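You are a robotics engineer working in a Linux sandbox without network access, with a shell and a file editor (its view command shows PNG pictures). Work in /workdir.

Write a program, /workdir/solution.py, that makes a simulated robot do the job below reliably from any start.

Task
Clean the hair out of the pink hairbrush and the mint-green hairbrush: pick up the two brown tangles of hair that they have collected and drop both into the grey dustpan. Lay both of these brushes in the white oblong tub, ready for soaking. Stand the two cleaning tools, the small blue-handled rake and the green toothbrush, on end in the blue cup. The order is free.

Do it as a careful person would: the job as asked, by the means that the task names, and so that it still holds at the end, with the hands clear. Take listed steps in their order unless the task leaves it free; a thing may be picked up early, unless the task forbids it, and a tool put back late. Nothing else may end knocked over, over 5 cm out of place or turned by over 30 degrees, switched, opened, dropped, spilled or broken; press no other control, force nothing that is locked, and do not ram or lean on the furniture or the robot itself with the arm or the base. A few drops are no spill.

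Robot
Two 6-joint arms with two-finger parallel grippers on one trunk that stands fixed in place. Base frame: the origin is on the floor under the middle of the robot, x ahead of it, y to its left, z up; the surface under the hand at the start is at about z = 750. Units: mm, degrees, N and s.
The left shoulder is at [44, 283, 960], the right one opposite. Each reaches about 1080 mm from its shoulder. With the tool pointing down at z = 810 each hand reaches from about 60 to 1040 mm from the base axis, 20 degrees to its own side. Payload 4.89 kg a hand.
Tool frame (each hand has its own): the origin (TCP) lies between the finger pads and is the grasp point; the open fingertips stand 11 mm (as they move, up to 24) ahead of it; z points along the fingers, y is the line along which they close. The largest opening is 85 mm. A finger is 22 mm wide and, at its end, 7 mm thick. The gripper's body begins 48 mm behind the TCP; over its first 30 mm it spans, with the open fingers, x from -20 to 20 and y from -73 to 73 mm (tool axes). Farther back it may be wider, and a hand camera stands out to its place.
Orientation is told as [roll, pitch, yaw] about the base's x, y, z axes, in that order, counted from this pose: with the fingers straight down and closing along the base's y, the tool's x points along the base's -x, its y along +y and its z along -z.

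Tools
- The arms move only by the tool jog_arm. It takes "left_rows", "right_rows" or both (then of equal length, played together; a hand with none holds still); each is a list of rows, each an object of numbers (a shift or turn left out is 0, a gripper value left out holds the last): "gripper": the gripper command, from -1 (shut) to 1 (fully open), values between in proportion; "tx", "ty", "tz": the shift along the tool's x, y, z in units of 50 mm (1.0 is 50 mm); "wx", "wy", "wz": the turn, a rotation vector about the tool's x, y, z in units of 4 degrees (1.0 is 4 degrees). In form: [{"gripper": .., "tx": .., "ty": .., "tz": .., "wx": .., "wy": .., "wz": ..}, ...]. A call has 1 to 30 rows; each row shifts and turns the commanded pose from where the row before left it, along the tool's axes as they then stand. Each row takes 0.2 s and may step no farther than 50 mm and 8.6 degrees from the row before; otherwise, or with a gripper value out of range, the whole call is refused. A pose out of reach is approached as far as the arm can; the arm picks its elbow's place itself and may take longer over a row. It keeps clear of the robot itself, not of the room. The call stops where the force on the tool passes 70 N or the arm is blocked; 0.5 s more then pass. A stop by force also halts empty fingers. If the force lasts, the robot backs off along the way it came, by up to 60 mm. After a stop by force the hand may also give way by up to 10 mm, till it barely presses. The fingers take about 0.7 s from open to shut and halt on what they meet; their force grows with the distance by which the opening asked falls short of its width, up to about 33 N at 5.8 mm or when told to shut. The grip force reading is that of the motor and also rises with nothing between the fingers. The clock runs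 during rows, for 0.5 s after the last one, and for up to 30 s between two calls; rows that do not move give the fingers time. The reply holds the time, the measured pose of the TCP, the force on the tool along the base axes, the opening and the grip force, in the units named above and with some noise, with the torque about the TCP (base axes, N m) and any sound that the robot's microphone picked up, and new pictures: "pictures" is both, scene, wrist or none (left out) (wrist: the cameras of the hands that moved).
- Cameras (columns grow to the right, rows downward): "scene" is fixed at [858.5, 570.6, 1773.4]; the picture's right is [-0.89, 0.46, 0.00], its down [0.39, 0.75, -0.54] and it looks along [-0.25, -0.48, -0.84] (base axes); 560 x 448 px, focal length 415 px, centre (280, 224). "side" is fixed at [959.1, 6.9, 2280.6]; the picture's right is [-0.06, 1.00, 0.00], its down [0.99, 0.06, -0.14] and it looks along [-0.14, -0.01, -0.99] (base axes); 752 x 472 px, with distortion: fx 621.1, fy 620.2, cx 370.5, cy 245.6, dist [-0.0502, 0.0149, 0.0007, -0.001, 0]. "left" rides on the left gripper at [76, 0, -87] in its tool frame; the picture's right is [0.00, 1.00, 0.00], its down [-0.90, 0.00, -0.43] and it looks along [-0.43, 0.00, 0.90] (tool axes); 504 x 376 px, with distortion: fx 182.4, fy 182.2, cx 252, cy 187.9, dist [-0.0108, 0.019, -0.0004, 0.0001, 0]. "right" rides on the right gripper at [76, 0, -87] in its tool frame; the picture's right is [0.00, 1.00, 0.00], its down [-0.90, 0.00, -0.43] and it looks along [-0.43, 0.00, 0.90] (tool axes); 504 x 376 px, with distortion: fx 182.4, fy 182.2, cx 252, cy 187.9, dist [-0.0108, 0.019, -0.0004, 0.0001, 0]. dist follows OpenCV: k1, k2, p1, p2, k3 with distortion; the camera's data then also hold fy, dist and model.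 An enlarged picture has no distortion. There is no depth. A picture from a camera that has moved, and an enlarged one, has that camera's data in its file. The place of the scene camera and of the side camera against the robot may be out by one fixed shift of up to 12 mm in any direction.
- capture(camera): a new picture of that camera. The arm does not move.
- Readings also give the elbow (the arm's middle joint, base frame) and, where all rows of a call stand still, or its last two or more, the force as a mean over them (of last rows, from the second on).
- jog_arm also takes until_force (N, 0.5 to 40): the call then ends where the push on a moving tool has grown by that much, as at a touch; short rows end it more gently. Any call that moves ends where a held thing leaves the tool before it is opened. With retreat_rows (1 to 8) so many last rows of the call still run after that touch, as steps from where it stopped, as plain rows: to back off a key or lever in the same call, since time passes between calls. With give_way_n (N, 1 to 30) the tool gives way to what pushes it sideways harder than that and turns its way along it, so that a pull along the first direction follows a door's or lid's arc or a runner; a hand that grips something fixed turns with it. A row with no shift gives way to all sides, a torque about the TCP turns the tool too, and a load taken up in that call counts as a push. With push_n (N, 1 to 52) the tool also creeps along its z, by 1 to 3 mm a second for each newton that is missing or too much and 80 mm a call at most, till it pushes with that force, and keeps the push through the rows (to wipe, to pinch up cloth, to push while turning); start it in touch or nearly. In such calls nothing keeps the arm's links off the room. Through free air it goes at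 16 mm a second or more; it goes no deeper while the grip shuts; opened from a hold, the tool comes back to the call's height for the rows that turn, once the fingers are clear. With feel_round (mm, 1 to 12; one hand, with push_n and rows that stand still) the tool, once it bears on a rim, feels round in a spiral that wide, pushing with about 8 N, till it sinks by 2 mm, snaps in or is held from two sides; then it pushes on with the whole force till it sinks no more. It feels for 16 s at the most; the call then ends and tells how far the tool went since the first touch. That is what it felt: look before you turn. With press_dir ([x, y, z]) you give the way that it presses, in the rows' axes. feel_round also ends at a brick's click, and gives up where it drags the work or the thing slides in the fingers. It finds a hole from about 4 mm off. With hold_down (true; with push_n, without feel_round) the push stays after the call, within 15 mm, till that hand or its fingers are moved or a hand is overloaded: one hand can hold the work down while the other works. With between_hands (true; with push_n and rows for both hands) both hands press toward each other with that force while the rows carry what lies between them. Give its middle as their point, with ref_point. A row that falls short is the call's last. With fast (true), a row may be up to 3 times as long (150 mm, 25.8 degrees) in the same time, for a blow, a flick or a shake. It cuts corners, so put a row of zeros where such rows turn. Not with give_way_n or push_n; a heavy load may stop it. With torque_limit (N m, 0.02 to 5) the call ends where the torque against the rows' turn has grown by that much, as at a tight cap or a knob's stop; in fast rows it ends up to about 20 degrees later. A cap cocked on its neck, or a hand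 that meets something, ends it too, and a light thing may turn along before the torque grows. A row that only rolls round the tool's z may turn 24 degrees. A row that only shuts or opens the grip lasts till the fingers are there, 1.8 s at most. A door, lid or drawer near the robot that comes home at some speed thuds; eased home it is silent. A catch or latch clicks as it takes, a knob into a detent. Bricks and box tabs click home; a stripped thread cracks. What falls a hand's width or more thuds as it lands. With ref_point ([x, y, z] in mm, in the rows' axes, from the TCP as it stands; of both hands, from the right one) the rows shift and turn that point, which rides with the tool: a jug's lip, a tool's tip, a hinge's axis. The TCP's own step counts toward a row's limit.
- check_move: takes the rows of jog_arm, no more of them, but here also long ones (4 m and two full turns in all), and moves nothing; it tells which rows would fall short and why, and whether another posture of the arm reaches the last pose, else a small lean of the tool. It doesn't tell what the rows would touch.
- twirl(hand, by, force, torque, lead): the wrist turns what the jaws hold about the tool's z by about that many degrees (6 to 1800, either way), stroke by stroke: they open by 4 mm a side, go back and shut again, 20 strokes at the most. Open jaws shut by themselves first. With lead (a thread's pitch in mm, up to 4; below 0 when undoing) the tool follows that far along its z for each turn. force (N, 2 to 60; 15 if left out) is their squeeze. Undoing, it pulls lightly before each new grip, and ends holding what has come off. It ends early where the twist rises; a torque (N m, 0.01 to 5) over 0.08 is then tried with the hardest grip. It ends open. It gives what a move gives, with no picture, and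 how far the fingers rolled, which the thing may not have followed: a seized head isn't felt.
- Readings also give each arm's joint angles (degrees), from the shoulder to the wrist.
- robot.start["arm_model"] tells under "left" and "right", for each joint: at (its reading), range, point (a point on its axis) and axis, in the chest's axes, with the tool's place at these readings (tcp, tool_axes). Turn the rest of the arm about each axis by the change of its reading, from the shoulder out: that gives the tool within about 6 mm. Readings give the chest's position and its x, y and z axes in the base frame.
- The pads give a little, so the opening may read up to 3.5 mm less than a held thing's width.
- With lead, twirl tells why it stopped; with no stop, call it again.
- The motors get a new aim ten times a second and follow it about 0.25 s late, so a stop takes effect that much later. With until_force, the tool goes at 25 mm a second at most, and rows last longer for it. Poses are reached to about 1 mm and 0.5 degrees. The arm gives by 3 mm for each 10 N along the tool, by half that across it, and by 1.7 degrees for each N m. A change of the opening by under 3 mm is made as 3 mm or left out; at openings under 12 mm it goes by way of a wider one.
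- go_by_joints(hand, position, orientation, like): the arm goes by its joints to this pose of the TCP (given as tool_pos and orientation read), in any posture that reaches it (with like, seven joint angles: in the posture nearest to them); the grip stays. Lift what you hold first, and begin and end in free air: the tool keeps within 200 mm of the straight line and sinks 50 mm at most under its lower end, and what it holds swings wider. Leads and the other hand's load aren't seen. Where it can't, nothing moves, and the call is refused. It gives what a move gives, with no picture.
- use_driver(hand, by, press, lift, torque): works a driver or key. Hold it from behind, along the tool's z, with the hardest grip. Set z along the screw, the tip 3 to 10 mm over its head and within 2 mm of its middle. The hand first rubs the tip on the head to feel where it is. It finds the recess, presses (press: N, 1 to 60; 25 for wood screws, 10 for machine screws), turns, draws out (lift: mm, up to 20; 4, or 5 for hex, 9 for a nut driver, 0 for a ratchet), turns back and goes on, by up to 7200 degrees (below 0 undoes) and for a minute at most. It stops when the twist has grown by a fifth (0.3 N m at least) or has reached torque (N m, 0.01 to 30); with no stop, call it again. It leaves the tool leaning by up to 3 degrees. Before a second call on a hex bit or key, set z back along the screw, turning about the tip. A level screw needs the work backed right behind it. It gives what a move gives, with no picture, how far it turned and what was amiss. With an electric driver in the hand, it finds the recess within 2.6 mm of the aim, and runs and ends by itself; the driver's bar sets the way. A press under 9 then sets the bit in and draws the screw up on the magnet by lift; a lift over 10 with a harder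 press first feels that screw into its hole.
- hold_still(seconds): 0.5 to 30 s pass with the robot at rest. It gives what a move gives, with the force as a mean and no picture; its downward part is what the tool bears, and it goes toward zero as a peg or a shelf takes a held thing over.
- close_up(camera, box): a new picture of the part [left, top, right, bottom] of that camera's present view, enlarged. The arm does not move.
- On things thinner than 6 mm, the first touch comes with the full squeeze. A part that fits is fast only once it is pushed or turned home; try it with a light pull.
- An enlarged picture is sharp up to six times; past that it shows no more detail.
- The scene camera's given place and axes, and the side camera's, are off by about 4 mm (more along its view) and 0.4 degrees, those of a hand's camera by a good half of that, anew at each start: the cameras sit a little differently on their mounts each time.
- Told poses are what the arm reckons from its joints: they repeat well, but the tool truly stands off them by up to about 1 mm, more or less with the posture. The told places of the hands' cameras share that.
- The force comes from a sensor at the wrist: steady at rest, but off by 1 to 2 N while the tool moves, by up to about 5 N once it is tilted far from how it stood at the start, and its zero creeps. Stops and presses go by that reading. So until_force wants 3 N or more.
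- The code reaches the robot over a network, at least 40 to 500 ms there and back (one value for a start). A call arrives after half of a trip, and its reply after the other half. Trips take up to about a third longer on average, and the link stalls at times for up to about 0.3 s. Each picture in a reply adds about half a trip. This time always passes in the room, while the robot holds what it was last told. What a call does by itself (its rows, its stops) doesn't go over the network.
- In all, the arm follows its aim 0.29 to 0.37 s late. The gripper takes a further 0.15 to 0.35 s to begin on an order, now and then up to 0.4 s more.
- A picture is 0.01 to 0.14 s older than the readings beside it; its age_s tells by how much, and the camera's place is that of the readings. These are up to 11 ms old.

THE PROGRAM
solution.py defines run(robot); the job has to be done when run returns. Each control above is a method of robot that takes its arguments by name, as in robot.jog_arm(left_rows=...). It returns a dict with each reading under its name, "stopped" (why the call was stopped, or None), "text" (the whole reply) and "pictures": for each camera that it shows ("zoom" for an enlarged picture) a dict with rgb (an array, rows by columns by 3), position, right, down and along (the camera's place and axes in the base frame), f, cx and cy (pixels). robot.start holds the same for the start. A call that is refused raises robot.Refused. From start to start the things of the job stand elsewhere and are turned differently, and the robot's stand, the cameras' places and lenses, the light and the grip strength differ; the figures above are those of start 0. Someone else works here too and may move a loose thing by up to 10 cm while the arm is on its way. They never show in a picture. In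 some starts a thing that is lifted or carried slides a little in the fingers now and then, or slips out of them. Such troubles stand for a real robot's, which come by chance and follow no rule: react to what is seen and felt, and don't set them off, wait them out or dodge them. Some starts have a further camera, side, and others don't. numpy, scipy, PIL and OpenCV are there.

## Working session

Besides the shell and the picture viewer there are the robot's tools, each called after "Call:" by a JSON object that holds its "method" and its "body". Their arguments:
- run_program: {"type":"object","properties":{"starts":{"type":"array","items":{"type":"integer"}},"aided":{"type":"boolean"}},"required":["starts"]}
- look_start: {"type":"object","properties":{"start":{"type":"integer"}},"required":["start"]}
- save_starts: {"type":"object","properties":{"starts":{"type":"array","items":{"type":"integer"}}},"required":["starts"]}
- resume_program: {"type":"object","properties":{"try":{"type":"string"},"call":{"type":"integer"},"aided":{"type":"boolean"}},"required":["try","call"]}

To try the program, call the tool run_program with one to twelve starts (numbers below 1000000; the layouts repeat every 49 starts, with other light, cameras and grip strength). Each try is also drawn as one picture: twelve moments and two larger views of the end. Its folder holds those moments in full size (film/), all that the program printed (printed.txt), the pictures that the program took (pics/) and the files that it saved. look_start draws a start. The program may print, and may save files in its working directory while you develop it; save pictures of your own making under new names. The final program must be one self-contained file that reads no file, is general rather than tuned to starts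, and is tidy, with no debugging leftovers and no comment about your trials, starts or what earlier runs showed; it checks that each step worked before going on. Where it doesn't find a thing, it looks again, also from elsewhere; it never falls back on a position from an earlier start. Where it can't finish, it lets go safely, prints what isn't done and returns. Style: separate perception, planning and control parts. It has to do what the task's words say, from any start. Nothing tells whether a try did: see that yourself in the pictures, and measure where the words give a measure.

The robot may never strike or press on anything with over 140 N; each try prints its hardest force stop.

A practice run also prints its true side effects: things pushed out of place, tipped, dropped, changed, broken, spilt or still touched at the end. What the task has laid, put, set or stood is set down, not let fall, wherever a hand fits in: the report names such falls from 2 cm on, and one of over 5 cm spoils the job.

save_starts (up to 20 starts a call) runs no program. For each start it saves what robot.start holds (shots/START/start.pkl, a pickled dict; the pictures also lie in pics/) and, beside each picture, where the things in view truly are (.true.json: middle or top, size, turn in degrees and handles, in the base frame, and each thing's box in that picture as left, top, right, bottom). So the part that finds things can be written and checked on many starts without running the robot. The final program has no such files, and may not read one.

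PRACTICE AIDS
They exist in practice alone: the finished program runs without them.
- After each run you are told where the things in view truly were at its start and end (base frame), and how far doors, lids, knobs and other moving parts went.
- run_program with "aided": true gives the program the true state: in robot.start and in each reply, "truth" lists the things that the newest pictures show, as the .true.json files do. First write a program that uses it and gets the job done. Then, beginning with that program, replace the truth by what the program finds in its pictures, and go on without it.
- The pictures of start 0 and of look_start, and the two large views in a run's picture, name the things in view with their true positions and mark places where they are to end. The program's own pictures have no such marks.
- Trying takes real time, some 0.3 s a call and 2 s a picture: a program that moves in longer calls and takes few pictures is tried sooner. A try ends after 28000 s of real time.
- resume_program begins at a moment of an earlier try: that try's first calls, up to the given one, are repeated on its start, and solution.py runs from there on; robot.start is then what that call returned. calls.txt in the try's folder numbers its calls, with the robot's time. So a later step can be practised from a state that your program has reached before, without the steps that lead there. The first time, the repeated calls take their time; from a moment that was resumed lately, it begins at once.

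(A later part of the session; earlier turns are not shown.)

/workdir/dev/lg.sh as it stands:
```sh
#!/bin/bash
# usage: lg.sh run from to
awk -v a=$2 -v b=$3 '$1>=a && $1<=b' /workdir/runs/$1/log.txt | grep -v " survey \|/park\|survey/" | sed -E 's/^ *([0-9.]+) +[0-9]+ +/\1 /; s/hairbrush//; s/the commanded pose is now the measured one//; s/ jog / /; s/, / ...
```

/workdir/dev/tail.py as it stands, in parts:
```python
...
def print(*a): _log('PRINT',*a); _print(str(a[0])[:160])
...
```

Call:
{"method": "run_program", "body": {"starts": [0,1,4,8,10,13,15,19,23,29,3,5], "aided": true}}

```text
start 0: the program ran to its end; ended at 362 s after 186 calls; force stops 0; side effects: none; picture: runs/016_start0/film.png
truly, at the start (base frame, mm): round hair tangle middle [908.0, -377.0, 781.0]; dustpan middle [547.0, -15.0, 782.0], turned -3.0 degrees; long hair tangle middle [874.0, -37.0, 794.0]; pink hairbrush middle [820.0, -348.0, 764.0], turned -19.0 degrees; soaking tub top [832.0, 279.0, 753.0], turned -45.0 degrees; mint hairbrush middle [852.0, -16.0, 764.0], turned -33.0 degrees; brush-cleaning rake middle [485.0, 385.0, 757.0], turned 32.0 degrees; plastic cup middle [1047.0, -305.0, 800.0], turned 63.0 degrees; old toothbrush middle [516.0, 304.0, 758.0], turned -171.0 degrees
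truly, at the end (base frame, mm): round hair tangle middle [583.0, -63.0, 759.0]; dustpan middle [547.0, -15.0, 782.0], turned -3.0 degrees; long hair tangle middle [599.0, 4.0, 759.0]; pink hairbrush middle [806.0, 256.0, 768.0], turned -44.0 degrees; soaking tub top [832.0, 279.0, 753.0], turned -45.0 degrees; mint hairbrush middle [857.0, 308.0, 768.0], turned -48.0 degrees; brush-cleaning rake middle [1031.0, -305.0, 810.0], turned -1.0 degrees; plastic cup middle [1047.0, -305.0, 800.0], turned 63.0 degrees; old toothbrush middle [1071.0, -309.0, 848.0], turned -2.0 degrees
truly, parts that move: centre table drawer slides from 0 (shut) to 344 (open) mm: 0 at the start, 0 to 0 on the way, 0 at the end; top right table drawer slides from 0 (shut) to 344 (open) mm: 0 at the start, 0 to 0 on the way, 0 at the end
The job is done.

start 1: the program ran to its end; ended at 677 s after 316 calls; force stops 0; side effects: none; picture: runs/016_start1/film.png
truly, at the start (base frame, mm): round hair tangle middle [1080.0, -340.0, 781.0]; dustpan middle [580.0, -62.0, 782.0], turned -90.0 degrees; long hair tangle middle [894.0, 8.0, 794.0]; pink hairbrush middle [1037.0, -258.0, 764.0], turned -63.0 degrees; soaking tub top [840.0, 380.0, 753.0], turned 54.0 degrees; mint hairbrush middle [864.0, -3.0, 764.0], turned 30.0 degrees; brush-cleaning rake middle [533.0, 399.0, 757.0], turned -149.0 degrees; plastic cup middle [885.0, -268.0, 800.0], turned 180.0 degrees; old toothbrush middle [476.0, 181.0, 758.0], turned -2.0 degrees
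truly, at the end (base frame, mm): round hair tangle middle [527.0, -107.0, 759.0]; dustpan middle [580.0, -62.0, 782.0], turned -90.0 degrees; long hair tangle middle [656.0, -120.0, 759.0]; pink hairbrush middle [811.0, 403.0, 768.0], turned 54.0 degrees; soaking tub top [840.0, 380.0, 753.0], turned 54.0 degrees; mint hairbrush middle [871.0, 361.0, 768.0], turned 54.0 degrees; brush-cleaning rake middle [877.0, -263.0, 808.0], turned -40.0 degrees; plastic cup middle [884.0, -269.0, 800.0], turned 179.0 degrees; old toothbrush middle [1024.0, -314.0, 758.0], turned -105.0 degrees
truly, parts that move: top right table drawer slides from 0 (shut) to 344 (open) mm: 0 at the start, 0 to 0 on the way, 0 at the end; centre table drawer slides from 0 (shut) to 344 (open) mm: 0 at the start, 0 to 0 on the way, 0 at the end
toothbrush: it is not seen in the cup
toothbrush: there is no way to take it
toothbrush: there is no way to take it
toothbrush: there is no way to take it
toothbrush: there is no way to take it
toothbrush: there is no way to take it
toothbrush: there is no way to take it
Not done: toothbrush

start 4: the program ran to its end; ended at 419 s after 218 calls; force stops 0; side effects: none; picture: runs/016_start4/film.png
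truly, at the start (base frame, mm): round hair tangle middle [663.0, -370.0, 781.0]; dustpan middle [380.0, -12.0, 782.0], turned -90.0 degrees; long hair tangle middle [774.0, 67.0, 794.0]; pink hairbrush middle [696.0, -284.0, 764.0], turned -112.0 degrees; soaking tub top [691.0, 301.0, 753.0], turned -180.0 degrees; mint hairbrush middle [772.0, 35.0, 764.0], turned 97.0 degrees; brush-cleaning rake middle [293.0, 280.0, 757.0], turned 10.0 degrees; plastic cup middle [497.0, -251.0, 800.0], turned 128.0 degrees; old toothbrush middle [302.0, 209.0, 758.0], turned -174.0 degrees; soaking tub middle [691.0, 301.0, 787.0], turned -180.0 degrees
truly, at the end (base frame, mm): round hair tangle middle [425.0, -49.0, 759.0]; dustpan middle [380.0, -12.0, 782.0], turned -90.0 degrees; long hair tangle middle [349.0, -50.0, 759.0]; pink hairbrush middle [689.0, 337.0, 768.0], turned 1.0 degrees; soaking tub top [691.0, 301.0, 753.0], turned -180.0 degrees; mint hairbrush middle [692.0, 257.0, 768.0], turned 0.0 degrees; brush-cleaning rake middle [486.0, -240.0, 810.0], turned -49.0 degrees; plastic cup middle [497.0, -251.0, 800.0], turned 128.0 degrees; old toothbrush middle [516.0, -267.0, 849.0], turned -39.0 degrees; sponge middle [550.0, 750.0, 766.0]
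truly, parts that move: top right table drawer slides from 0 (shut) to 344 (open) mm: 0 at the start, 0 to 0 on the way, 0 at the end; centre table drawer slides from 0 (shut) to 344 (open) mm: 0 at the start, 0 to 0 on the way, 0 at the end
toothbrush: it is not in the fingers
The job is done.

start 8: the program ran to its end; ended at 867 s after 353 calls; force stops 0; side effects: none; picture: runs/016_start8/film.png
truly, at the start (base frame, mm): round hair tangle middle [1106.0, -97.0, 781.0]; dustpan middle [603.0, -127.0, 782.0], turned -120.0 degrees; long hair tangle middle [1062.0, 121.0, 794.0]; pink hairbrush middle [1016.0, -118.0, 764.0], turned 12.0 degrees; soaking tub top [781.0, 282.0, 753.0], turned 82.0 degrees; mint hairbrush middle [1060.0, 89.0, 764.0], turned 96.0 degrees; brush-cleaning rake middle [572.0, 171.0, 757.0], turned 147.0 degrees; plastic cup middle [975.0, -314.0, 800.0], turned -174.0 degrees; old toothbrush middle [543.0, 300.0, 758.0], turned -37.0 degrees; soaking tub middle [781.0, 282.0, 787.0], turned 82.0 degrees
truly, at the end (base frame, mm): round hair tangle middle [594.0, -190.0, 759.0]; dustpan middle [603.0, -127.0, 782.0], turned -120.0 degrees; long hair tangle middle [556.0, -125.0, 759.0]; pink hairbrush middle [815.0, 278.0, 768.0], turned 84.0 degrees; soaking tub top [781.0, 282.0, 753.0], turned 82.0 degrees; mint hairbrush middle [747.0, 286.0, 768.0], turned 83.0 degrees; brush-cleaning rake middle [967.0, -310.0, 808.0], turned -23.0 degrees; plastic cup middle [975.0, -314.0, 800.0], turned -176.0 degrees; old toothbrush middle [967.0, -235.0, 758.0], turned 59.0 degrees
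truly, parts that move: top right table drawer slides from 0 (shut) to 344 (open) mm: 0 at the start, 0 to 0 on the way, 0 at the end; centre table drawer slides from 0 (shut) to 344 (open) mm: 0 at the start, 0 to 0 on the way, 0 at the end
hair tangle: the fingers met more than hair
toothbrush: it is not seen in the cup
toothbrush: it is not seen in the cup
toothbrush: there is no way to take it
toothbrush: there is no way to take it
toothbrush: there is no way to take it
toothbrush: there is no way to take it
toothbrush: there is no way to take it
Not done: toothbrush

start 10: the program ran to its end; ended at 813 s after 370 calls; force stops 0; side effects: none; picture: runs/016_start10/film.png
truly, at the start (base frame, mm): round hair tangle middle [694.0, -296.0, 781.0]; dustpan middle [450.0, -90.0, 782.0], turned -173.0 degrees; long hair tangle middle [984.0, -161.0, 794.0]; pink hairbrush middle [602.0, -306.0, 764.0], turned 5.0 degrees; soaking tub top [681.0, 232.0, 753.0], turned -112.0 degrees; mint hairbrush middle [985.0, -129.0, 764.0], turned -82.0 degrees; brush-cleaning rake middle [410.0, 348.0, 757.0], turned -180.0 degrees; plastic cup middle [811.0, -352.0, 800.0], turned 164.0 degrees; old toothbrush middle [412.0, 204.0, 758.0], turned 128.0 degrees; soaking tub middle [681.0, 232.0, 787.0], turned -112.0 degrees
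truly, at the end (base frame, mm): round hair tangle middle [408.0, -139.0, 759.0]; dustpan middle [450.0, -90.0, 782.0], turned -173.0 degrees; long hair tangle middle [423.0, -56.0, 759.0]; pink hairbrush middle [656.0, 242.0, 768.0], turned 66.0 degrees; soaking tub top [681.0, 232.0, 753.0], turned -112.0 degrees; mint hairbrush middle [712.0, 220.0, 768.0], turned 68.0 degrees; brush-cleaning rake middle [807.0, -344.0, 808.0], turned -72.0 degrees; plastic cup middle [810.0, -352.0, 800.0], turned 162.0 degrees; old toothbrush middle [756.0, -335.0, 758.0], turned -91.0 degrees
truly, parts that move: centre table drawer slides from 0 (shut) to 344 (open) mm: 0 at the start, 0 to 0 on the way, 0 at the end; top left table drawer slides from 0 (shut) to 344 (open) mm: 0 at the start, 0 to 0 on the way, 0 at the end
mint hairbrush: it is not in the fingers
toothbrush: it is not seen in the cup
toothbrush: there is no way to take it
toothbrush: there is no way to take it
toothbrush: there is no way to take it
toothbrush: there is no way to take it
toothbrush: there is no way to take it
toothbrush: there is no way to take it
Not done: toothbrush

start 13: the program ran to its end; ended at 567 s after 291 calls; force stops 0; side effects: toothbrush was dropped, not set down; picture: runs/016_start13/film.png
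truly, at the start (base frame, mm): round hair tangle middle [794.0, -132.0, 781.0]; dustpan middle [575.0, -130.0, 782.0], turned -75.0 degrees; long hair tangle middle [966.0, 21.0, 794.0]; pink hairbrush middle [886.0, -138.0, 764.0], turned 175.0 degrees; soaking tub top [927.0, 347.0, 753.0], turned 65.0 degrees; mint hairbrush middle [998.0, 24.0, 764.0], turned -166.0 degrees; brush-cleaning rake middle [509.0, 291.0, 757.0], turned 134.0 degrees; plastic cup middle [946.0, -240.0, 800.0], turned 177.0 degrees; old toothbrush middle [667.0, 165.0, 758.0], turned 22.0 degrees; soaking tub middle [927.0, 347.0, 787.0], turned 65.0 degrees
truly, at the end (base frame, mm): round hair tangle middle [543.0, -193.0, 760.0]; dustpan middle [575.0, -130.0, 782.0], turned -75.0 degrees; long hair tangle middle [616.0, -148.0, 759.0]; pink hairbrush middle [903.0, 359.0, 768.0], turned -118.0 degrees; soaking tub top [927.0, 347.0, 753.0], turned 65.0 degrees; mint hairbrush middle [963.0, 333.0, 768.0], turned -114.0 degrees; brush-cleaning rake middle [943.0, -250.0, 808.0], turned 3.0 degrees; plastic cup middle [953.0, -248.0, 800.0], turned 176.0 degrees; old toothbrush middle [987.0, -136.0, 758.0], turned -154.0 degrees
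truly, parts that move: top right table drawer slides from 0 (shut) to 344 (open) mm: 0 at the start, 0 to 0 on the way, 0 at the end; centre table drawer slides from 0 (shut) to 344 (open) mm: 0 at the start, 0 to 0 on the way, 0 at the end
hair tangle: it stayed behind
toothbrush: it is not seen in the cup
The job is done.

start 15: the program ran to its end; ended at 777 s after 455 calls; force stops 0; side effects: none; picture: runs/016_start15/film.png
truly, at the start (base frame, mm): round hair tangle middle [865.0, -175.0, 781.0]; dustpan middle [626.0, -112.0, 782.0], turned 84.0 degrees; long hair tangle middle [990.0, 64.0, 794.0]; pink hairbrush middle [957.0, -168.0, 764.0], turned -177.0 degrees; soaking tub top [787.0, 444.0, 753.0], turned -15.0 degrees; mint hairbrush middle [966.0, 42.0, 764.0], turned 53.0 degrees; brush-cleaning rake middle [505.0, 371.0, 757.0], turned 82.0 degrees; plastic cup middle [1066.0, -308.0, 800.0], turned 37.0 degrees; old toothbrush middle [685.0, 216.0, 758.0], turned 90.0 degrees
truly, at the end (base frame, mm): round hair tangle middle [660.0, -82.0, 762.0]; dustpan middle [626.0, -112.0, 782.0], turned 84.0 degrees; long hair tangle middle [689.0, -76.0, 759.0]; pink hairbrush middle [778.0, 406.0, 768.0], turned -15.0 degrees; soaking tub top [787.0, 444.0, 753.0], turned -15.0 degrees; mint hairbrush middle [796.0, 471.0, 768.0], turned -12.0 degrees; brush-cleaning rake middle [1056.0, -314.0, 809.0], turned 17.0 degrees; plastic cup middle [1065.0, -308.0, 800.0], turned 39.0 degrees; old toothbrush middle [1039.0, -300.0, 842.0], turned -165.0 degrees
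truly, parts that move: top right table drawer slides from 0 (shut) to 344 (open) mm: 0 at the start, 0 to 0 on the way, 0 at the end; middle right table drawer slides from 0 (shut) to 344 (open) mm: 0 at the start, 0 to 0 on the way, 0 at the end; centre table drawer slides from 0 (shut) to 344 (open) mm: 0 at the start, 0 to 0 on the way, 0 at the end; hair dryer switch slides from 0 (shut) to 24 (open) mm: -0 at the start, -0 to -0 on the way, -0 at the end
hair tangle: it stayed behind
hair tangle: not both are seen in the dustpan
hair tangle: not both are seen in the dustpan
hair tangle: not both are seen in the dustpan
hair tangle: not both are seen in the dustpan
hair tangle: not both are seen in the dustpan
hair tangle: not both are seen in the dustpan
Not done: hair tangle

start 19: the program ran to its end; ended at 491 s after 248 calls; force stops 0; side effects: none; picture: runs/016_start19/film.png
truly, at the start (base frame, mm): round hair tangle middle [808.0, -234.0, 781.0]; dustpan middle [543.0, -104.0, 782.0], turned 101.0 degrees; long hair tangle middle [858.0, 87.0, 794.0]; pink hairbrush middle [899.0, -248.0, 764.0], turned 170.0 degrees; soaking tub top [938.0, 405.0, 753.0], turned 46.0 degrees; mint hairbrush middle [885.0, 72.0, 764.0], turned 162.0 degrees; brush-cleaning rake middle [558.0, 410.0, 757.0], turned 101.0 degrees; plastic cup middle [1071.0, -243.0, 800.0], turned 85.0 degrees; old toothbrush middle [480.0, 195.0, 758.0], turned 0.0 degrees
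truly, at the end (base frame, mm): round hair tangle middle [490.0, -67.0, 761.0]; dustpan middle [543.0, -104.0, 782.0], turned 101.0 degrees; long hair tangle middle [574.0, -67.0, 762.0]; pink hairbrush middle [917.0, 423.0, 768.0], turned 46.0 degrees; soaking tub top [938.0, 405.0, 753.0], turned 46.0 degrees; mint hairbrush middle [966.0, 381.0, 768.0], turned -132.0 degrees; brush-cleaning rake middle [1061.0, -242.0, 808.0], turned -2.0 degrees; plastic cup middle [1071.0, -243.0, 800.0], turned 85.0 degrees; old toothbrush middle [1060.0, -247.0, 843.0], turned -169.0 degrees
truly, parts that move: top right table drawer slides from 0 (shut) to 344 (open) mm: 0 at the start, 0 to 0 on the way, 0 at the end; centre table drawer slides from 0 (shut) to 344 (open) mm: 0 at the start, 0 to 0 on the way, 0 at the end
hair tangle: it stayed behind
hair tangle: it stayed behind
The job is done.

start 23: the program ran to its end; ended at 903 s after 451 calls; force stops 0; side effects: toothbrush was dropped, not set down; picture: runs/016_start23/film.png
truly, at the start (base frame, mm): round hair tangle middle [755.0, -81.0, 781.0]; dustpan middle [562.0, -23.0, 782.0], turned 97.0 degrees; long hair tangle middle [906.0, 150.0, 794.0]; pink hairbrush middle [846.0, -95.0, 764.0], turned 171.0 degrees; soaking tub top [711.0, 431.0, 753.0], turned 149.0 degrees; mint hairbrush middle [937.0, 140.0, 764.0], turned 173.0 degrees; brush-cleaning rake middle [443.0, 360.0, 757.0], turned -89.0 degrees; plastic cup middle [1044.0, -78.0, 800.0], turned 89.0 degrees; old toothbrush middle [517.0, 317.0, 758.0], turned 97.0 degrees; soaking tub middle [711.0, 431.0, 787.0], turned 149.0 degrees
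truly, at the end (base frame, mm): round hair tangle middle [598.0, 25.0, 759.0]; dustpan middle [562.0, -23.0, 782.0], turned 97.0 degrees; long hair tangle middle [523.0, 10.0, 759.0]; pink hairbrush middle [689.0, 399.0, 768.0], turned -32.0 degrees; soaking tub top [711.0, 431.0, 753.0], turned 149.0 degrees; mint hairbrush middle [725.0, 462.0, 768.0], turned 149.0 degrees; brush-cleaning rake middle [1029.0, -72.0, 811.0], turned -20.0 degrees; plastic cup middle [1044.0, -78.0, 800.0], turned 89.0 degrees; old toothbrush middle [608.0, -458.0, 409.0], turned 3.0 degrees
truly, parts that move: top right table drawer slides from 0 (shut) to 344 (open) mm: 0 at the start, 0 to 0 on the way, 0 at the end; centre table drawer slides from 0 (shut) to 344 (open) mm: 0 at the start, 0 to 0 on the way, 0 at the end; middle right table drawer slides from 0 (shut) to 344 (open) mm: 0 at the start, 0 to 0 on the way, 0 at the end
hair tangle: it stayed behind
toothbrush: the toothbrush is no longer where it was
toothbrush: the toothbrush was not found
toothbrush: the toothbrush was not found
toothbrush: the toothbrush was not found
toothbrush: the toothbrush was not found
toothbrush: the toothbrush was not found
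toothbrush: the toothbrush was not found
Not done: toothbrush

start 29: the program ran to its end; ended at 598 s after 332 calls; force stops 0; side effects: none; picture: runs/016_start29/film.png
truly, at the start (base frame, mm): round hair tangle middle [746.0, -191.0, 781.0]; dustpan middle [447.0, -280.0, 782.0], turned -179.0 degrees; long hair tangle middle [964.0, -38.0, 794.0]; pink hairbrush middle [838.0, -181.0, 764.0], turned -175.0 degrees; soaking tub top [763.0, 313.0, 753.0], turned -64.0 degrees; mint hairbrush middle [932.0, -47.0, 764.0], turned 26.0 degrees; brush-cleaning rake middle [373.0, 338.0, 757.0], turned 95.0 degrees; plastic cup middle [715.0, -420.0, 800.0], turned 134.0 degrees; old toothbrush middle [568.0, -4.0, 758.0], turned 69.0 degrees
truly, at the end (base frame, mm): round hair tangle middle [395.0, -328.0, 763.0]; dustpan middle [447.0, -280.0, 782.0], turned -179.0 degrees; long hair tangle middle [393.0, -236.0, 759.0]; pink hairbrush middle [741.0, 299.0, 768.0], turned -64.0 degrees; soaking tub top [763.0, 313.0, 753.0], turned -64.0 degrees; mint hairbrush middle [791.0, 328.0, 768.0], turned -61.0 degrees; brush-cleaning rake middle [705.0, -418.0, 808.0], turned -11.0 degrees; plastic cup middle [715.0, -420.0, 800.0], turned 134.0 degrees; old toothbrush middle [704.0, -422.0, 843.0], turned -179.0 degrees
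truly, parts that move: top right table drawer slides from 0 (shut) to 344 (open) mm: 0 at the start, 0 to 0 on the way, 0 at the end; middle right table drawer slides from 0 (shut) to 344 (open) mm: 0 at the start, 0 to 0 on the way, 0 at the end; hair dryer switch slides from 0 (shut) to 24 (open) mm: -0 at the start, -0 to -0 on the way, -0 at the end; centre table drawer slides from 0 (shut) to 344 (open) mm: 0 at the start, 0 to 0 on the way, 0 at the end; top left table drawer slides from 0 (shut) to 344 (open) mm: 0 at the start, 0 to 0 on the way, 0 at the end
hair tangle: it stayed behind
hair tangle: the fingers met more than hair
hair tangle: the fingers met more than hair
hair tangle: the fingers met more than hair
hair tangle: it stayed behind
The job is done.

start 3: the program ran to its end; ended at 534 s after 219 calls; force stops 0; side effects: none; picture: runs/016_start3/film.png
truly, at the start (base frame, mm): round hair tangle middle [1070.0, -189.0, 781.0]; dustpan middle [580.0, -62.0, 782.0], turned -90.0 degrees; long hair tangle middle [1054.0, 152.0, 794.0]; pink hairbrush middle [1077.0, -97.0, 764.0], turned -96.0 degrees; soaking tub top [725.0, 326.0, 753.0], turned 177.0 degrees; mint hairbrush middle [1025.0, 139.0, 764.0], turned 35.0 degrees; brush-cleaning rake middle [489.0, 354.0, 757.0], turned -161.0 degrees; plastic cup middle [742.0, -324.0, 800.0], turned 175.0 degrees; old toothbrush middle [475.0, 135.0, 758.0], turned 1.0 degrees; soaking tub middle [725.0, 326.0, 787.0], turned 177.0 degrees
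truly, at the end (base frame, mm): round hair tangle middle [511.0, -107.0, 761.0]; dustpan middle [580.0, -62.0, 782.0], turned -90.0 degrees; long hair tangle middle [644.0, -114.0, 759.0]; pink hairbrush middle [722.0, 293.0, 768.0], turned -5.0 degrees; soaking tub top [725.0, 326.0, 753.0], turned 177.0 degrees; mint hairbrush middle [728.0, 366.0, 768.0], turned -3.0 degrees; brush-cleaning rake middle [735.0, -317.0, 808.0], turned -40.0 degrees; plastic cup middle [742.0, -324.0, 800.0], turned 175.0 degrees; old toothbrush middle [717.0, -330.0, 840.0], turned 165.0 degrees
truly, parts that move: centre table drawer slides from 0 (shut) to 344 (open) mm: 0 at the start, 0 to 0 on the way, 0 at the end; top right table drawer slides from 0 (shut) to 344 (open) mm: 0 at the start, 0 to 0 on the way, 0 at the end; middle right table drawer slides from 0 (shut) to 344 (open) mm: 0 at the start, 0 to 0 on the way, 0 at the end; top left table drawer slides from 0 (shut) to 344 (open) mm: 0 at the start, 0 to 0 on the way, 0 at the end
The job is done.

start 5: the program ran to its end; ended at 235 s after 123 calls; force stops 0; side effects: none; picture: runs/016_start5/film.png
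truly, at the start (base frame, mm): round hair tangle middle [851.0, -209.0, 781.0]; dustpan middle [370.0, -288.0, 782.0], turned -62.0 degrees; long hair tangle middle [788.0, 3.0, 794.0]; pink hairbrush middle [848.0, -301.0, 764.0], turned 87.0 degrees; soaking tub top [540.0, 295.0, 753.0], turned -95.0 degrees; mint hairbrush middle [784.0, 35.0, 764.0], turned -73.0 degrees; brush-cleaning rake middle [319.0, -14.0, 757.0], turned -16.0 degrees; plastic cup middle [649.0, -323.0, 800.0], turned -9.0 degrees; old toothbrush middle [276.0, 212.0, 758.0], turned 8.0 degrees; soaking tub middle [540.0, 295.0, 787.0], turned -95.0 degrees
truly, at the end (base frame, mm): round hair tangle middle [355.0, -354.0, 759.0]; dustpan middle [370.0, -288.0, 782.0], turned -62.0 degrees; long hair tangle middle [427.0, -297.0, 759.0]; pink hairbrush middle [575.0, 291.0, 768.0], turned 89.0 degrees; soaking tub top [540.0, 295.0, 753.0], turned -95.0 degrees; mint hairbrush middle [505.0, 297.0, 768.0], turned 86.0 degrees; brush-cleaning rake middle [640.0, -323.0, 808.0], turned 1.0 degrees; plastic cup middle [649.0, -323.0, 800.0], turned -9.0 degrees; old toothbrush middle [276.0, 212.0, 758.0], turned 8.0 degrees; top right table drawer middle [406.0, -194.0, 619.0], slid to 0.0 (shut 0.0, open 344.0); sponge middle [550.0, 650.0, 766.0]; spray bottle trigger middle [704.0, 895.0, 975.0], turned to -0.0 degrees (shut 0.0, open 20.0)
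truly, parts that move: centre table drawer slides from 0 (shut) to 344 (open) mm: 0 at the start, 0 to 0 on the way, 0 at the end; spray bottle trigger turns from 0 (shut) to 20 (open) degrees: -0 at the start, -0 to -0 on the way, -0 at the end; top right table drawer slides from 0 (shut) to 344 (open) mm: 0 at the start, 0 to 0 on the way, 0 at the end; middle right table drawer slides from 0 (shut) to 344 (open) mm: 0 at the start, 0 to 0 on the way, 0 at the end; top left table drawer slides from 0 (shut) to 344 (open) mm: 0 at the start, 0 to 0 on the way, 0 at the end
rake: no free path
survey: no free path
toothbrush: no free path
survey: no free path
toothbrush: no free path
survey: no free path
toothbrush: no free path
survey: no free path
toothbrush: no free path
survey: no free path
toothbrush: no free path
survey: no free path
toothbrush: no free path
survey: no free path
toothbrush: no free path
survey: no free path
parking: no free path
Not done: toothbrush
```

```bash
cd /workdir/dev; for s in 1 8 10 13; do echo == $s; t=$(grep -m1 "not seen in the cup" ../runs/016_start$s/log.txt | awk '{print $1}'); grep -B8 -m1 standing ../runs/016_start$s/log.txt | grep "TRUTH\|standing"| cut -c12-; ./lg.sh 016_start$s $(python3 -c "print($t-24)") $t 160 | grep -v "close_up\|look_into_cup"; done
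```

```text
== 1
       standing {'rake': -39}
314.6 #160 capture right put_down shot 54
314.6 TRUTH old toothbrush ([893.0 -345.0 1009.0] 42.0 68)
314.6 locate cup [ 886. -267.  750.] 6 score 0.95 err 0.6 0.6 -0.0
314.6 #161 r 3 put_down [819.9 -274.6 1031.3] [1 -40 40] w 10.7 F [4.6 -1.3 -1.2] 
317.2 #162 capture right put_down shot 55
317.2 TRUTH old toothbrush ([828.0 -268.0 1010.0] 41.0 68)
317.2 locate cup [ 885. -268.  750.] 7 score 1.00 err -0.1 0.2 0.0
317.2 #163 r 4 put_down/hover [876.8 -291.2 1013.1] [0 -62 40] w 10.7 F [5.3 -2.3 -1.5] 
319.1 #164 capture right put_down shot 56
319.1 TRUTH old toothbrush ([891.0 -279.0 996.0] 120.0 90)
319.1 #165 r 29 put_down/feel [877.4 -289.3 877.7] [2 -62 39] w 10.5 F [5.4 -2.2 -1.8] 
326.1 #166 capture right put_down/leave_in_cup shot 57
326.1 TRUTH old toothbrush ([891.0 -277.0 859.0] -56.0 90)
326.1 #167 r 1 put_down/leave_in_cup [877.2 -289.2 877.8] [2 -62 39] w 35.9 F [5.5 -1.9 -1.3] 
327.7 #168 r 8 put_down/leave_in_cup/withdraw [802.7 -352.7 928.3] [2 -62 39] w 35.9 F [5.7 -1.9 -1.8] 
332.6 TRUTH old toothbrush ([1024.0 -314.0 758.0] -105.0 7)
336.3 locate cup [ 885. -270.  750.] 8 score 0.97 err 1.4 -0.9 -0.0
336.3 standing {'rake': -52}
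336.3 PRINT toothbrush: it is not seen in the cup
== 8
       standing {'rake': 0}
450.3 #189 capture right put_down shot 70
450.3 TRUTH old toothbrush ([983.0 -313.0 997.0] 96.0 90)
450.3 #190 r 28 put_down/feel [966.9 -312.8 877.7] [1 -62 -1] w 10.9 F [0.2 -5.2 0.6] 
458.0 #191 capture right put_down/leave_in_cup shot 71
458.0 TRUTH old toothbrush ([985.0 -313.0 863.0] 96.0 90)
458.0 #192 r 1 put_down/leave_in_cup [966.8 -312.8 877.8] [1 -62 -1] w 36.5 F [0.0 -4.8 0.3] 
460.8 #193 r 8 put_down/leave_in_cup/withdraw [869.4 -312.9 929.5] [1 -62 -1] w 36.5 F [0.7 -4.3 -0.5] 
465.8 TRUTH old toothbrush ([889.0 -282.0 758.0] 129.0 0)
472.2 locate cup [ 975. -313.  750.] -5 score 1.01 err -0.1 0.4 -0.0
472.2 standing {'rake': -20}
472.2 PRINT toothbrush: it is not seen in the cup
== 10
       standing {'rake': -55}
396.3 #186 capture left put_down/leave_in_cup shot 67
396.3 TRUTH old toothbrush ([815.0 -359.0 864.0] -142.0 90)
396.3 #187 l 1 put_down/leave_in_cup [803.4 -345.5 878.3] [1 -62 -51] w 36.4 F [1.4 -0.1 -0.6] 
398.3 #188 l 8 put_down/leave_in_cup/withdraw [741.3 -270.7 930.0] [1 -62 -51] w 36.4 F [1.6 0.2 -0.8] 
409.6 TRUTH old toothbrush ([692.0 -155.0 758.0] 104.0 0)
413.8 locate cup [ 810. -351.  750.] -1 score 0.84 err 0.4 1.3 -0.0
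413.8 standing {'rake': -61}
413.8 PRINT toothbrush: it is not seen in the cup
== 13
       standing {'rake': 8}
415.4 #208 capture right put_down shot 83
415.4 TRUTH old toothbrush ([903.0 -198.0 1010.0] 9.0 68)
415.4 locate cup [ 945. -239.  750.] 5 score 0.98 err -0.7 0.8 -0.0
415.4 #209 r 4 put_down/hover [936.0 -241.7 1012.2] [0 -62 10] w 10.9 F [-1.8 0.7 0.8] 
417.7 #210 capture right put_down shot 84
417.7 TRUTH old toothbrush ([954.0 -239.0 998.0] -121.0 90)
417.7 #211 r 29 put_down/feel [936.0 -241.8 877.8] [0 -62 10] w 10.9 F [-1.1 0.8 0.8] 
425.0 #212 capture right put_down/leave_in_cup shot 85
425.0 TRUTH old toothbrush ([954.0 -239.0 864.0] -111.0 90)
425.0 #213 r 1 put_down/leave_in_cup [936.0 -241.8 877.8] [0 -62 10] w 36.7 F [-1.3 0.6 1.3] 
427.0 #214 r 8 put_down/leave_in_cup/withdraw [840.2 -258.4 931.2] [0 -62 10] w 36.7 F [-0.8 1.0 0.9] 
432.3 TRUTH old toothbrush ([872.0 -286.0 757.0] 59.0 84)
437.3 locate cup [ 947. -239.  750.] 4 score 1.01 err -0.1 0.8 0.0
437.3 standing {'rake': -11}
437.3 PRINT toothbrush: it is not seen in the cup
```

```bash
cd /workdir && wc -l src/*.py && cat src/a_head.py
```

```text
  160 src/a_head.py
  543 src/b_perception.py
  514 src/c_planning.py
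  529 src/d_control.py
 1746 total
"""Clean two hairbrushes, lay them in the tub and stand the cleaning tools in the cup.

Perception fits shape-and-colour models to the pictures of the hand cameras.
Planning chooses grasps, releases and paths with a kinematic and collision model.
Control carries the plans out, looks again before every touch and checks every step.
Lengths are in mm and angles in degrees; poses are 4 x 4 matrices in the base frame.
"""

import copy
import functools
import itertools
from collections import Counter, namedtuple

import cv2
import numpy as np
from scipy.spatial.transform import Rotation, Slerp

# =============================================================================
# The things of the job, and geometry
# =============================================================================

TABLE = 750.0
HANDS = ("left", "right")
PINK, MINT = "pink hairbrush", "mint hairbrush"
RAKE, TOOTHBRUSH = "rake", "toothbrush"
TUB, DUSTPAN, CUP = "tub", "dustpan", "cup"
TANGLE, TANGLES = "hair tangle", 2
BRUSHES = (MINT, PINK)
TOOLS = (RAKE, TOOTHBRUSH)
RODS = BRUSHES + TOOLS
VESSELS = (TUB, DUSTPAN, CUP)

COUNTER_FRONT, COUNTER_BACK = -328.0, 395.0
TUB_FLOOR, TUB_HEIGHT = 3.0, 74.0
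PAN_FLOOR = 3.0
CUP_FLOOR, CUP_HEIGHT = 7.0, 100.0
BRISTLE_HEIGHT = 29.0
OPEN = 85.0
UP = np.array([0.0, 0.0, 1.0])

# A thing's own frame has its origin on the table under its middle, and x along it:
# toward a brush's head, the dustpan's lip, and the end that a tool is to stand on.
# A rod's axis is `height` up; its grips are (x, width) pairs, best first, and one serves to stand it up.
Rod = namedtuple("Rod", "half_length height grips standing_grip")
BRUSH = Rod(112, 6, ((-10, 22), (-35, 25), (-75, 34)), None)
ROD = {PINK: BRUSH, MINT: BRUSH,
       RAKE: Rod(61, 6, ((-15, 18), (-47, 18), (6, 18)), (-47, 18)),
       TOOTHBRUSH: Rod(95, 4, ((18, 13), (-9, 10), (55, 14)), (-9, 10))}

# Each thing as boxes in its own frame: (x from, x to, y from, y to, top). The cup's is an eighth of its wall.
BRUSH_BOXES = [(-112, -40, -17, 17, 14), (-40, 10, -12, 12, 14), (10, 112, -24, 24, BRISTLE_HEIGHT)]
BOXES = {
    PINK: BRUSH_BOXES, MINT: BRUSH_BOXES,
    RAKE: [(-61, 19, -9, 9, 12), (19, 61, -19, 19, 14)],
    TOOTHBRUSH: [(-95, -60, -7, 7, 17), (-60, 95, -7, 7, 11)],
    CUP: [(31, 37, -15, 15, CUP_HEIGHT)],
    TUB: [(-135, 135, 70, 76, TUB_HEIGHT), (-135, 135, -76, -70, TUB_HEIGHT),
          (129, 135, -76, 76, TUB_HEIGHT), (-135, -129, -76, 76, TUB_HEIGHT),
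          (-130, 130, 65, 72, 35), (-130, 130, -72, -65, 35), (124, 130, -72, 72, 35), (-130, -124, -72, 72, 35)],
    DUSTPAN: [(-171, -40, -13, 13, 64), (-43, -26, -123, 123, 55), (-43, 60, 117, 123, 55),
              (-43, 60, -123, -117, 55), (60, 150, 117, 123, 36), (60, 150, -123, -117, 36)],
}


def shift(*offset):
    """The translation by a vector, or by three numbers."""
    pose = np.eye(4)
    pose[:3, 3] = np.ravel(offset)
    return pose


def turn(axis, degrees):
    """Rotations about x, y or z; `degrees` may be an array."""
    angle = np.radians(degrees)
    i, j = {"x": (1, 2), "y": (2, 0), "z": (0, 1)}[axis]
    pose = np.zeros(np.shape(angle) + (4, 4)) + np.eye(4)
    pose[..., i, i] = pose[..., j, j] = np.cos(angle)
    pose[..., j, i] = np.sin(angle)
    pose[..., i, j] = -np.sin(angle)
    return pose


DOWN = turn("y", 180)


def flat(x, y, yaw=0.0, z=TABLE):
    """The pose of a thing that rests level at this place."""
    pose = turn("z", yaw)
    pose[..., 0, 3], pose[..., 1, 3], pose[..., 2, 3] = x, y, z
    return pose


def moved(pose, offset):
    result = np.array(pose)
    result[..., :3, 3] += offset
    return result


def carry(pose, points):
    """Points (n x 3) of a pose's own frame, in the outer frame."""
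    return np.asarray(points, float) @ np.swapaxes(pose[..., :3, :3], -1, -2) + pose[..., None, :3, 3]


def spot(pose, *point):
    return carry(pose, np.reshape(point, (1, 3)))[..., 0, :]


def inverse(pose):
    return np.linalg.inv(pose)


def yaw_of(pose):
    return np.degrees(np.arctan2(pose[..., 1, 0], pose[..., 0, 0]))


def gap(a, b):
    return np.linalg.norm(a[..., :3, 3] - b[..., :3, 3], axis=-1)


def twist(a, b):
    """The angle between the orientations of two poses."""
    trace = np.sum(a[..., :3, :3] * b[..., :3, :3], axis=(-1, -2))
    return np.degrees(np.arccos(np.clip((trace - 1) / 2, -1, 1)))


def unit(vector):
    return vector / (np.linalg.norm(vector, axis=-1, keepdims=True) + 1e-9)


def ramp(value, zero, one):
    return np.clip((value - zero) / (one - zero), 0, 1)


def lattice(*axes):
    return np.array(list(itertools.product(*axes)), float)


def rod_ends(name):
    return lattice((-ROD[name].half_length, ROD[name].half_length), [0], [0])


def fingertip(opening):
    """How far the fingertips stand ahead of the TCP at this opening."""
    return np.sqrt(57.5 ** 2 - (opening / 2 - 5.7) ** 2) - 33.0


def gripper_spheres(opening):
    """Spheres (x, y, z, radius), in the tool frame, that fill the fingers and the palm."""
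    inner, tip = opening / 2, fingertip(opening)
    finger = [(x, inner + 4, tip - back, 4) for x in (-7, 0, 7) for back in (4, 12, 20)]
    finger += [(x, inner + 7, tip - 28, 7) for x in (-5, 5)]
    finger += [(x, inner + out, tip - back, 8) for x in (-10, 10) for out, back in ((9, 43), (17, 45))]
    knuckle = np.array([inner + 25, tip - 52])
    crank = np.array([56 + 0.09 * opening, -64 - 0.27 * opening])
    finger += [(x, *at, 9) for x in (-8, 8) for at in np.linspace(knuckle, crank, 5)]
    finger += [(x, *at, 9) for x in (-11, 11) for at in np.linspace([inner + 8, tip - 45], [13, -77], 5)[1:]]
    finger += [(0, 42, -78, 16)]
    finger = np.array(finger)
    return np.vstack([finger, finger * [1, -1, 1, 1], [(0, -18, -88, 28), (0, 18, -88, 28)]])
```

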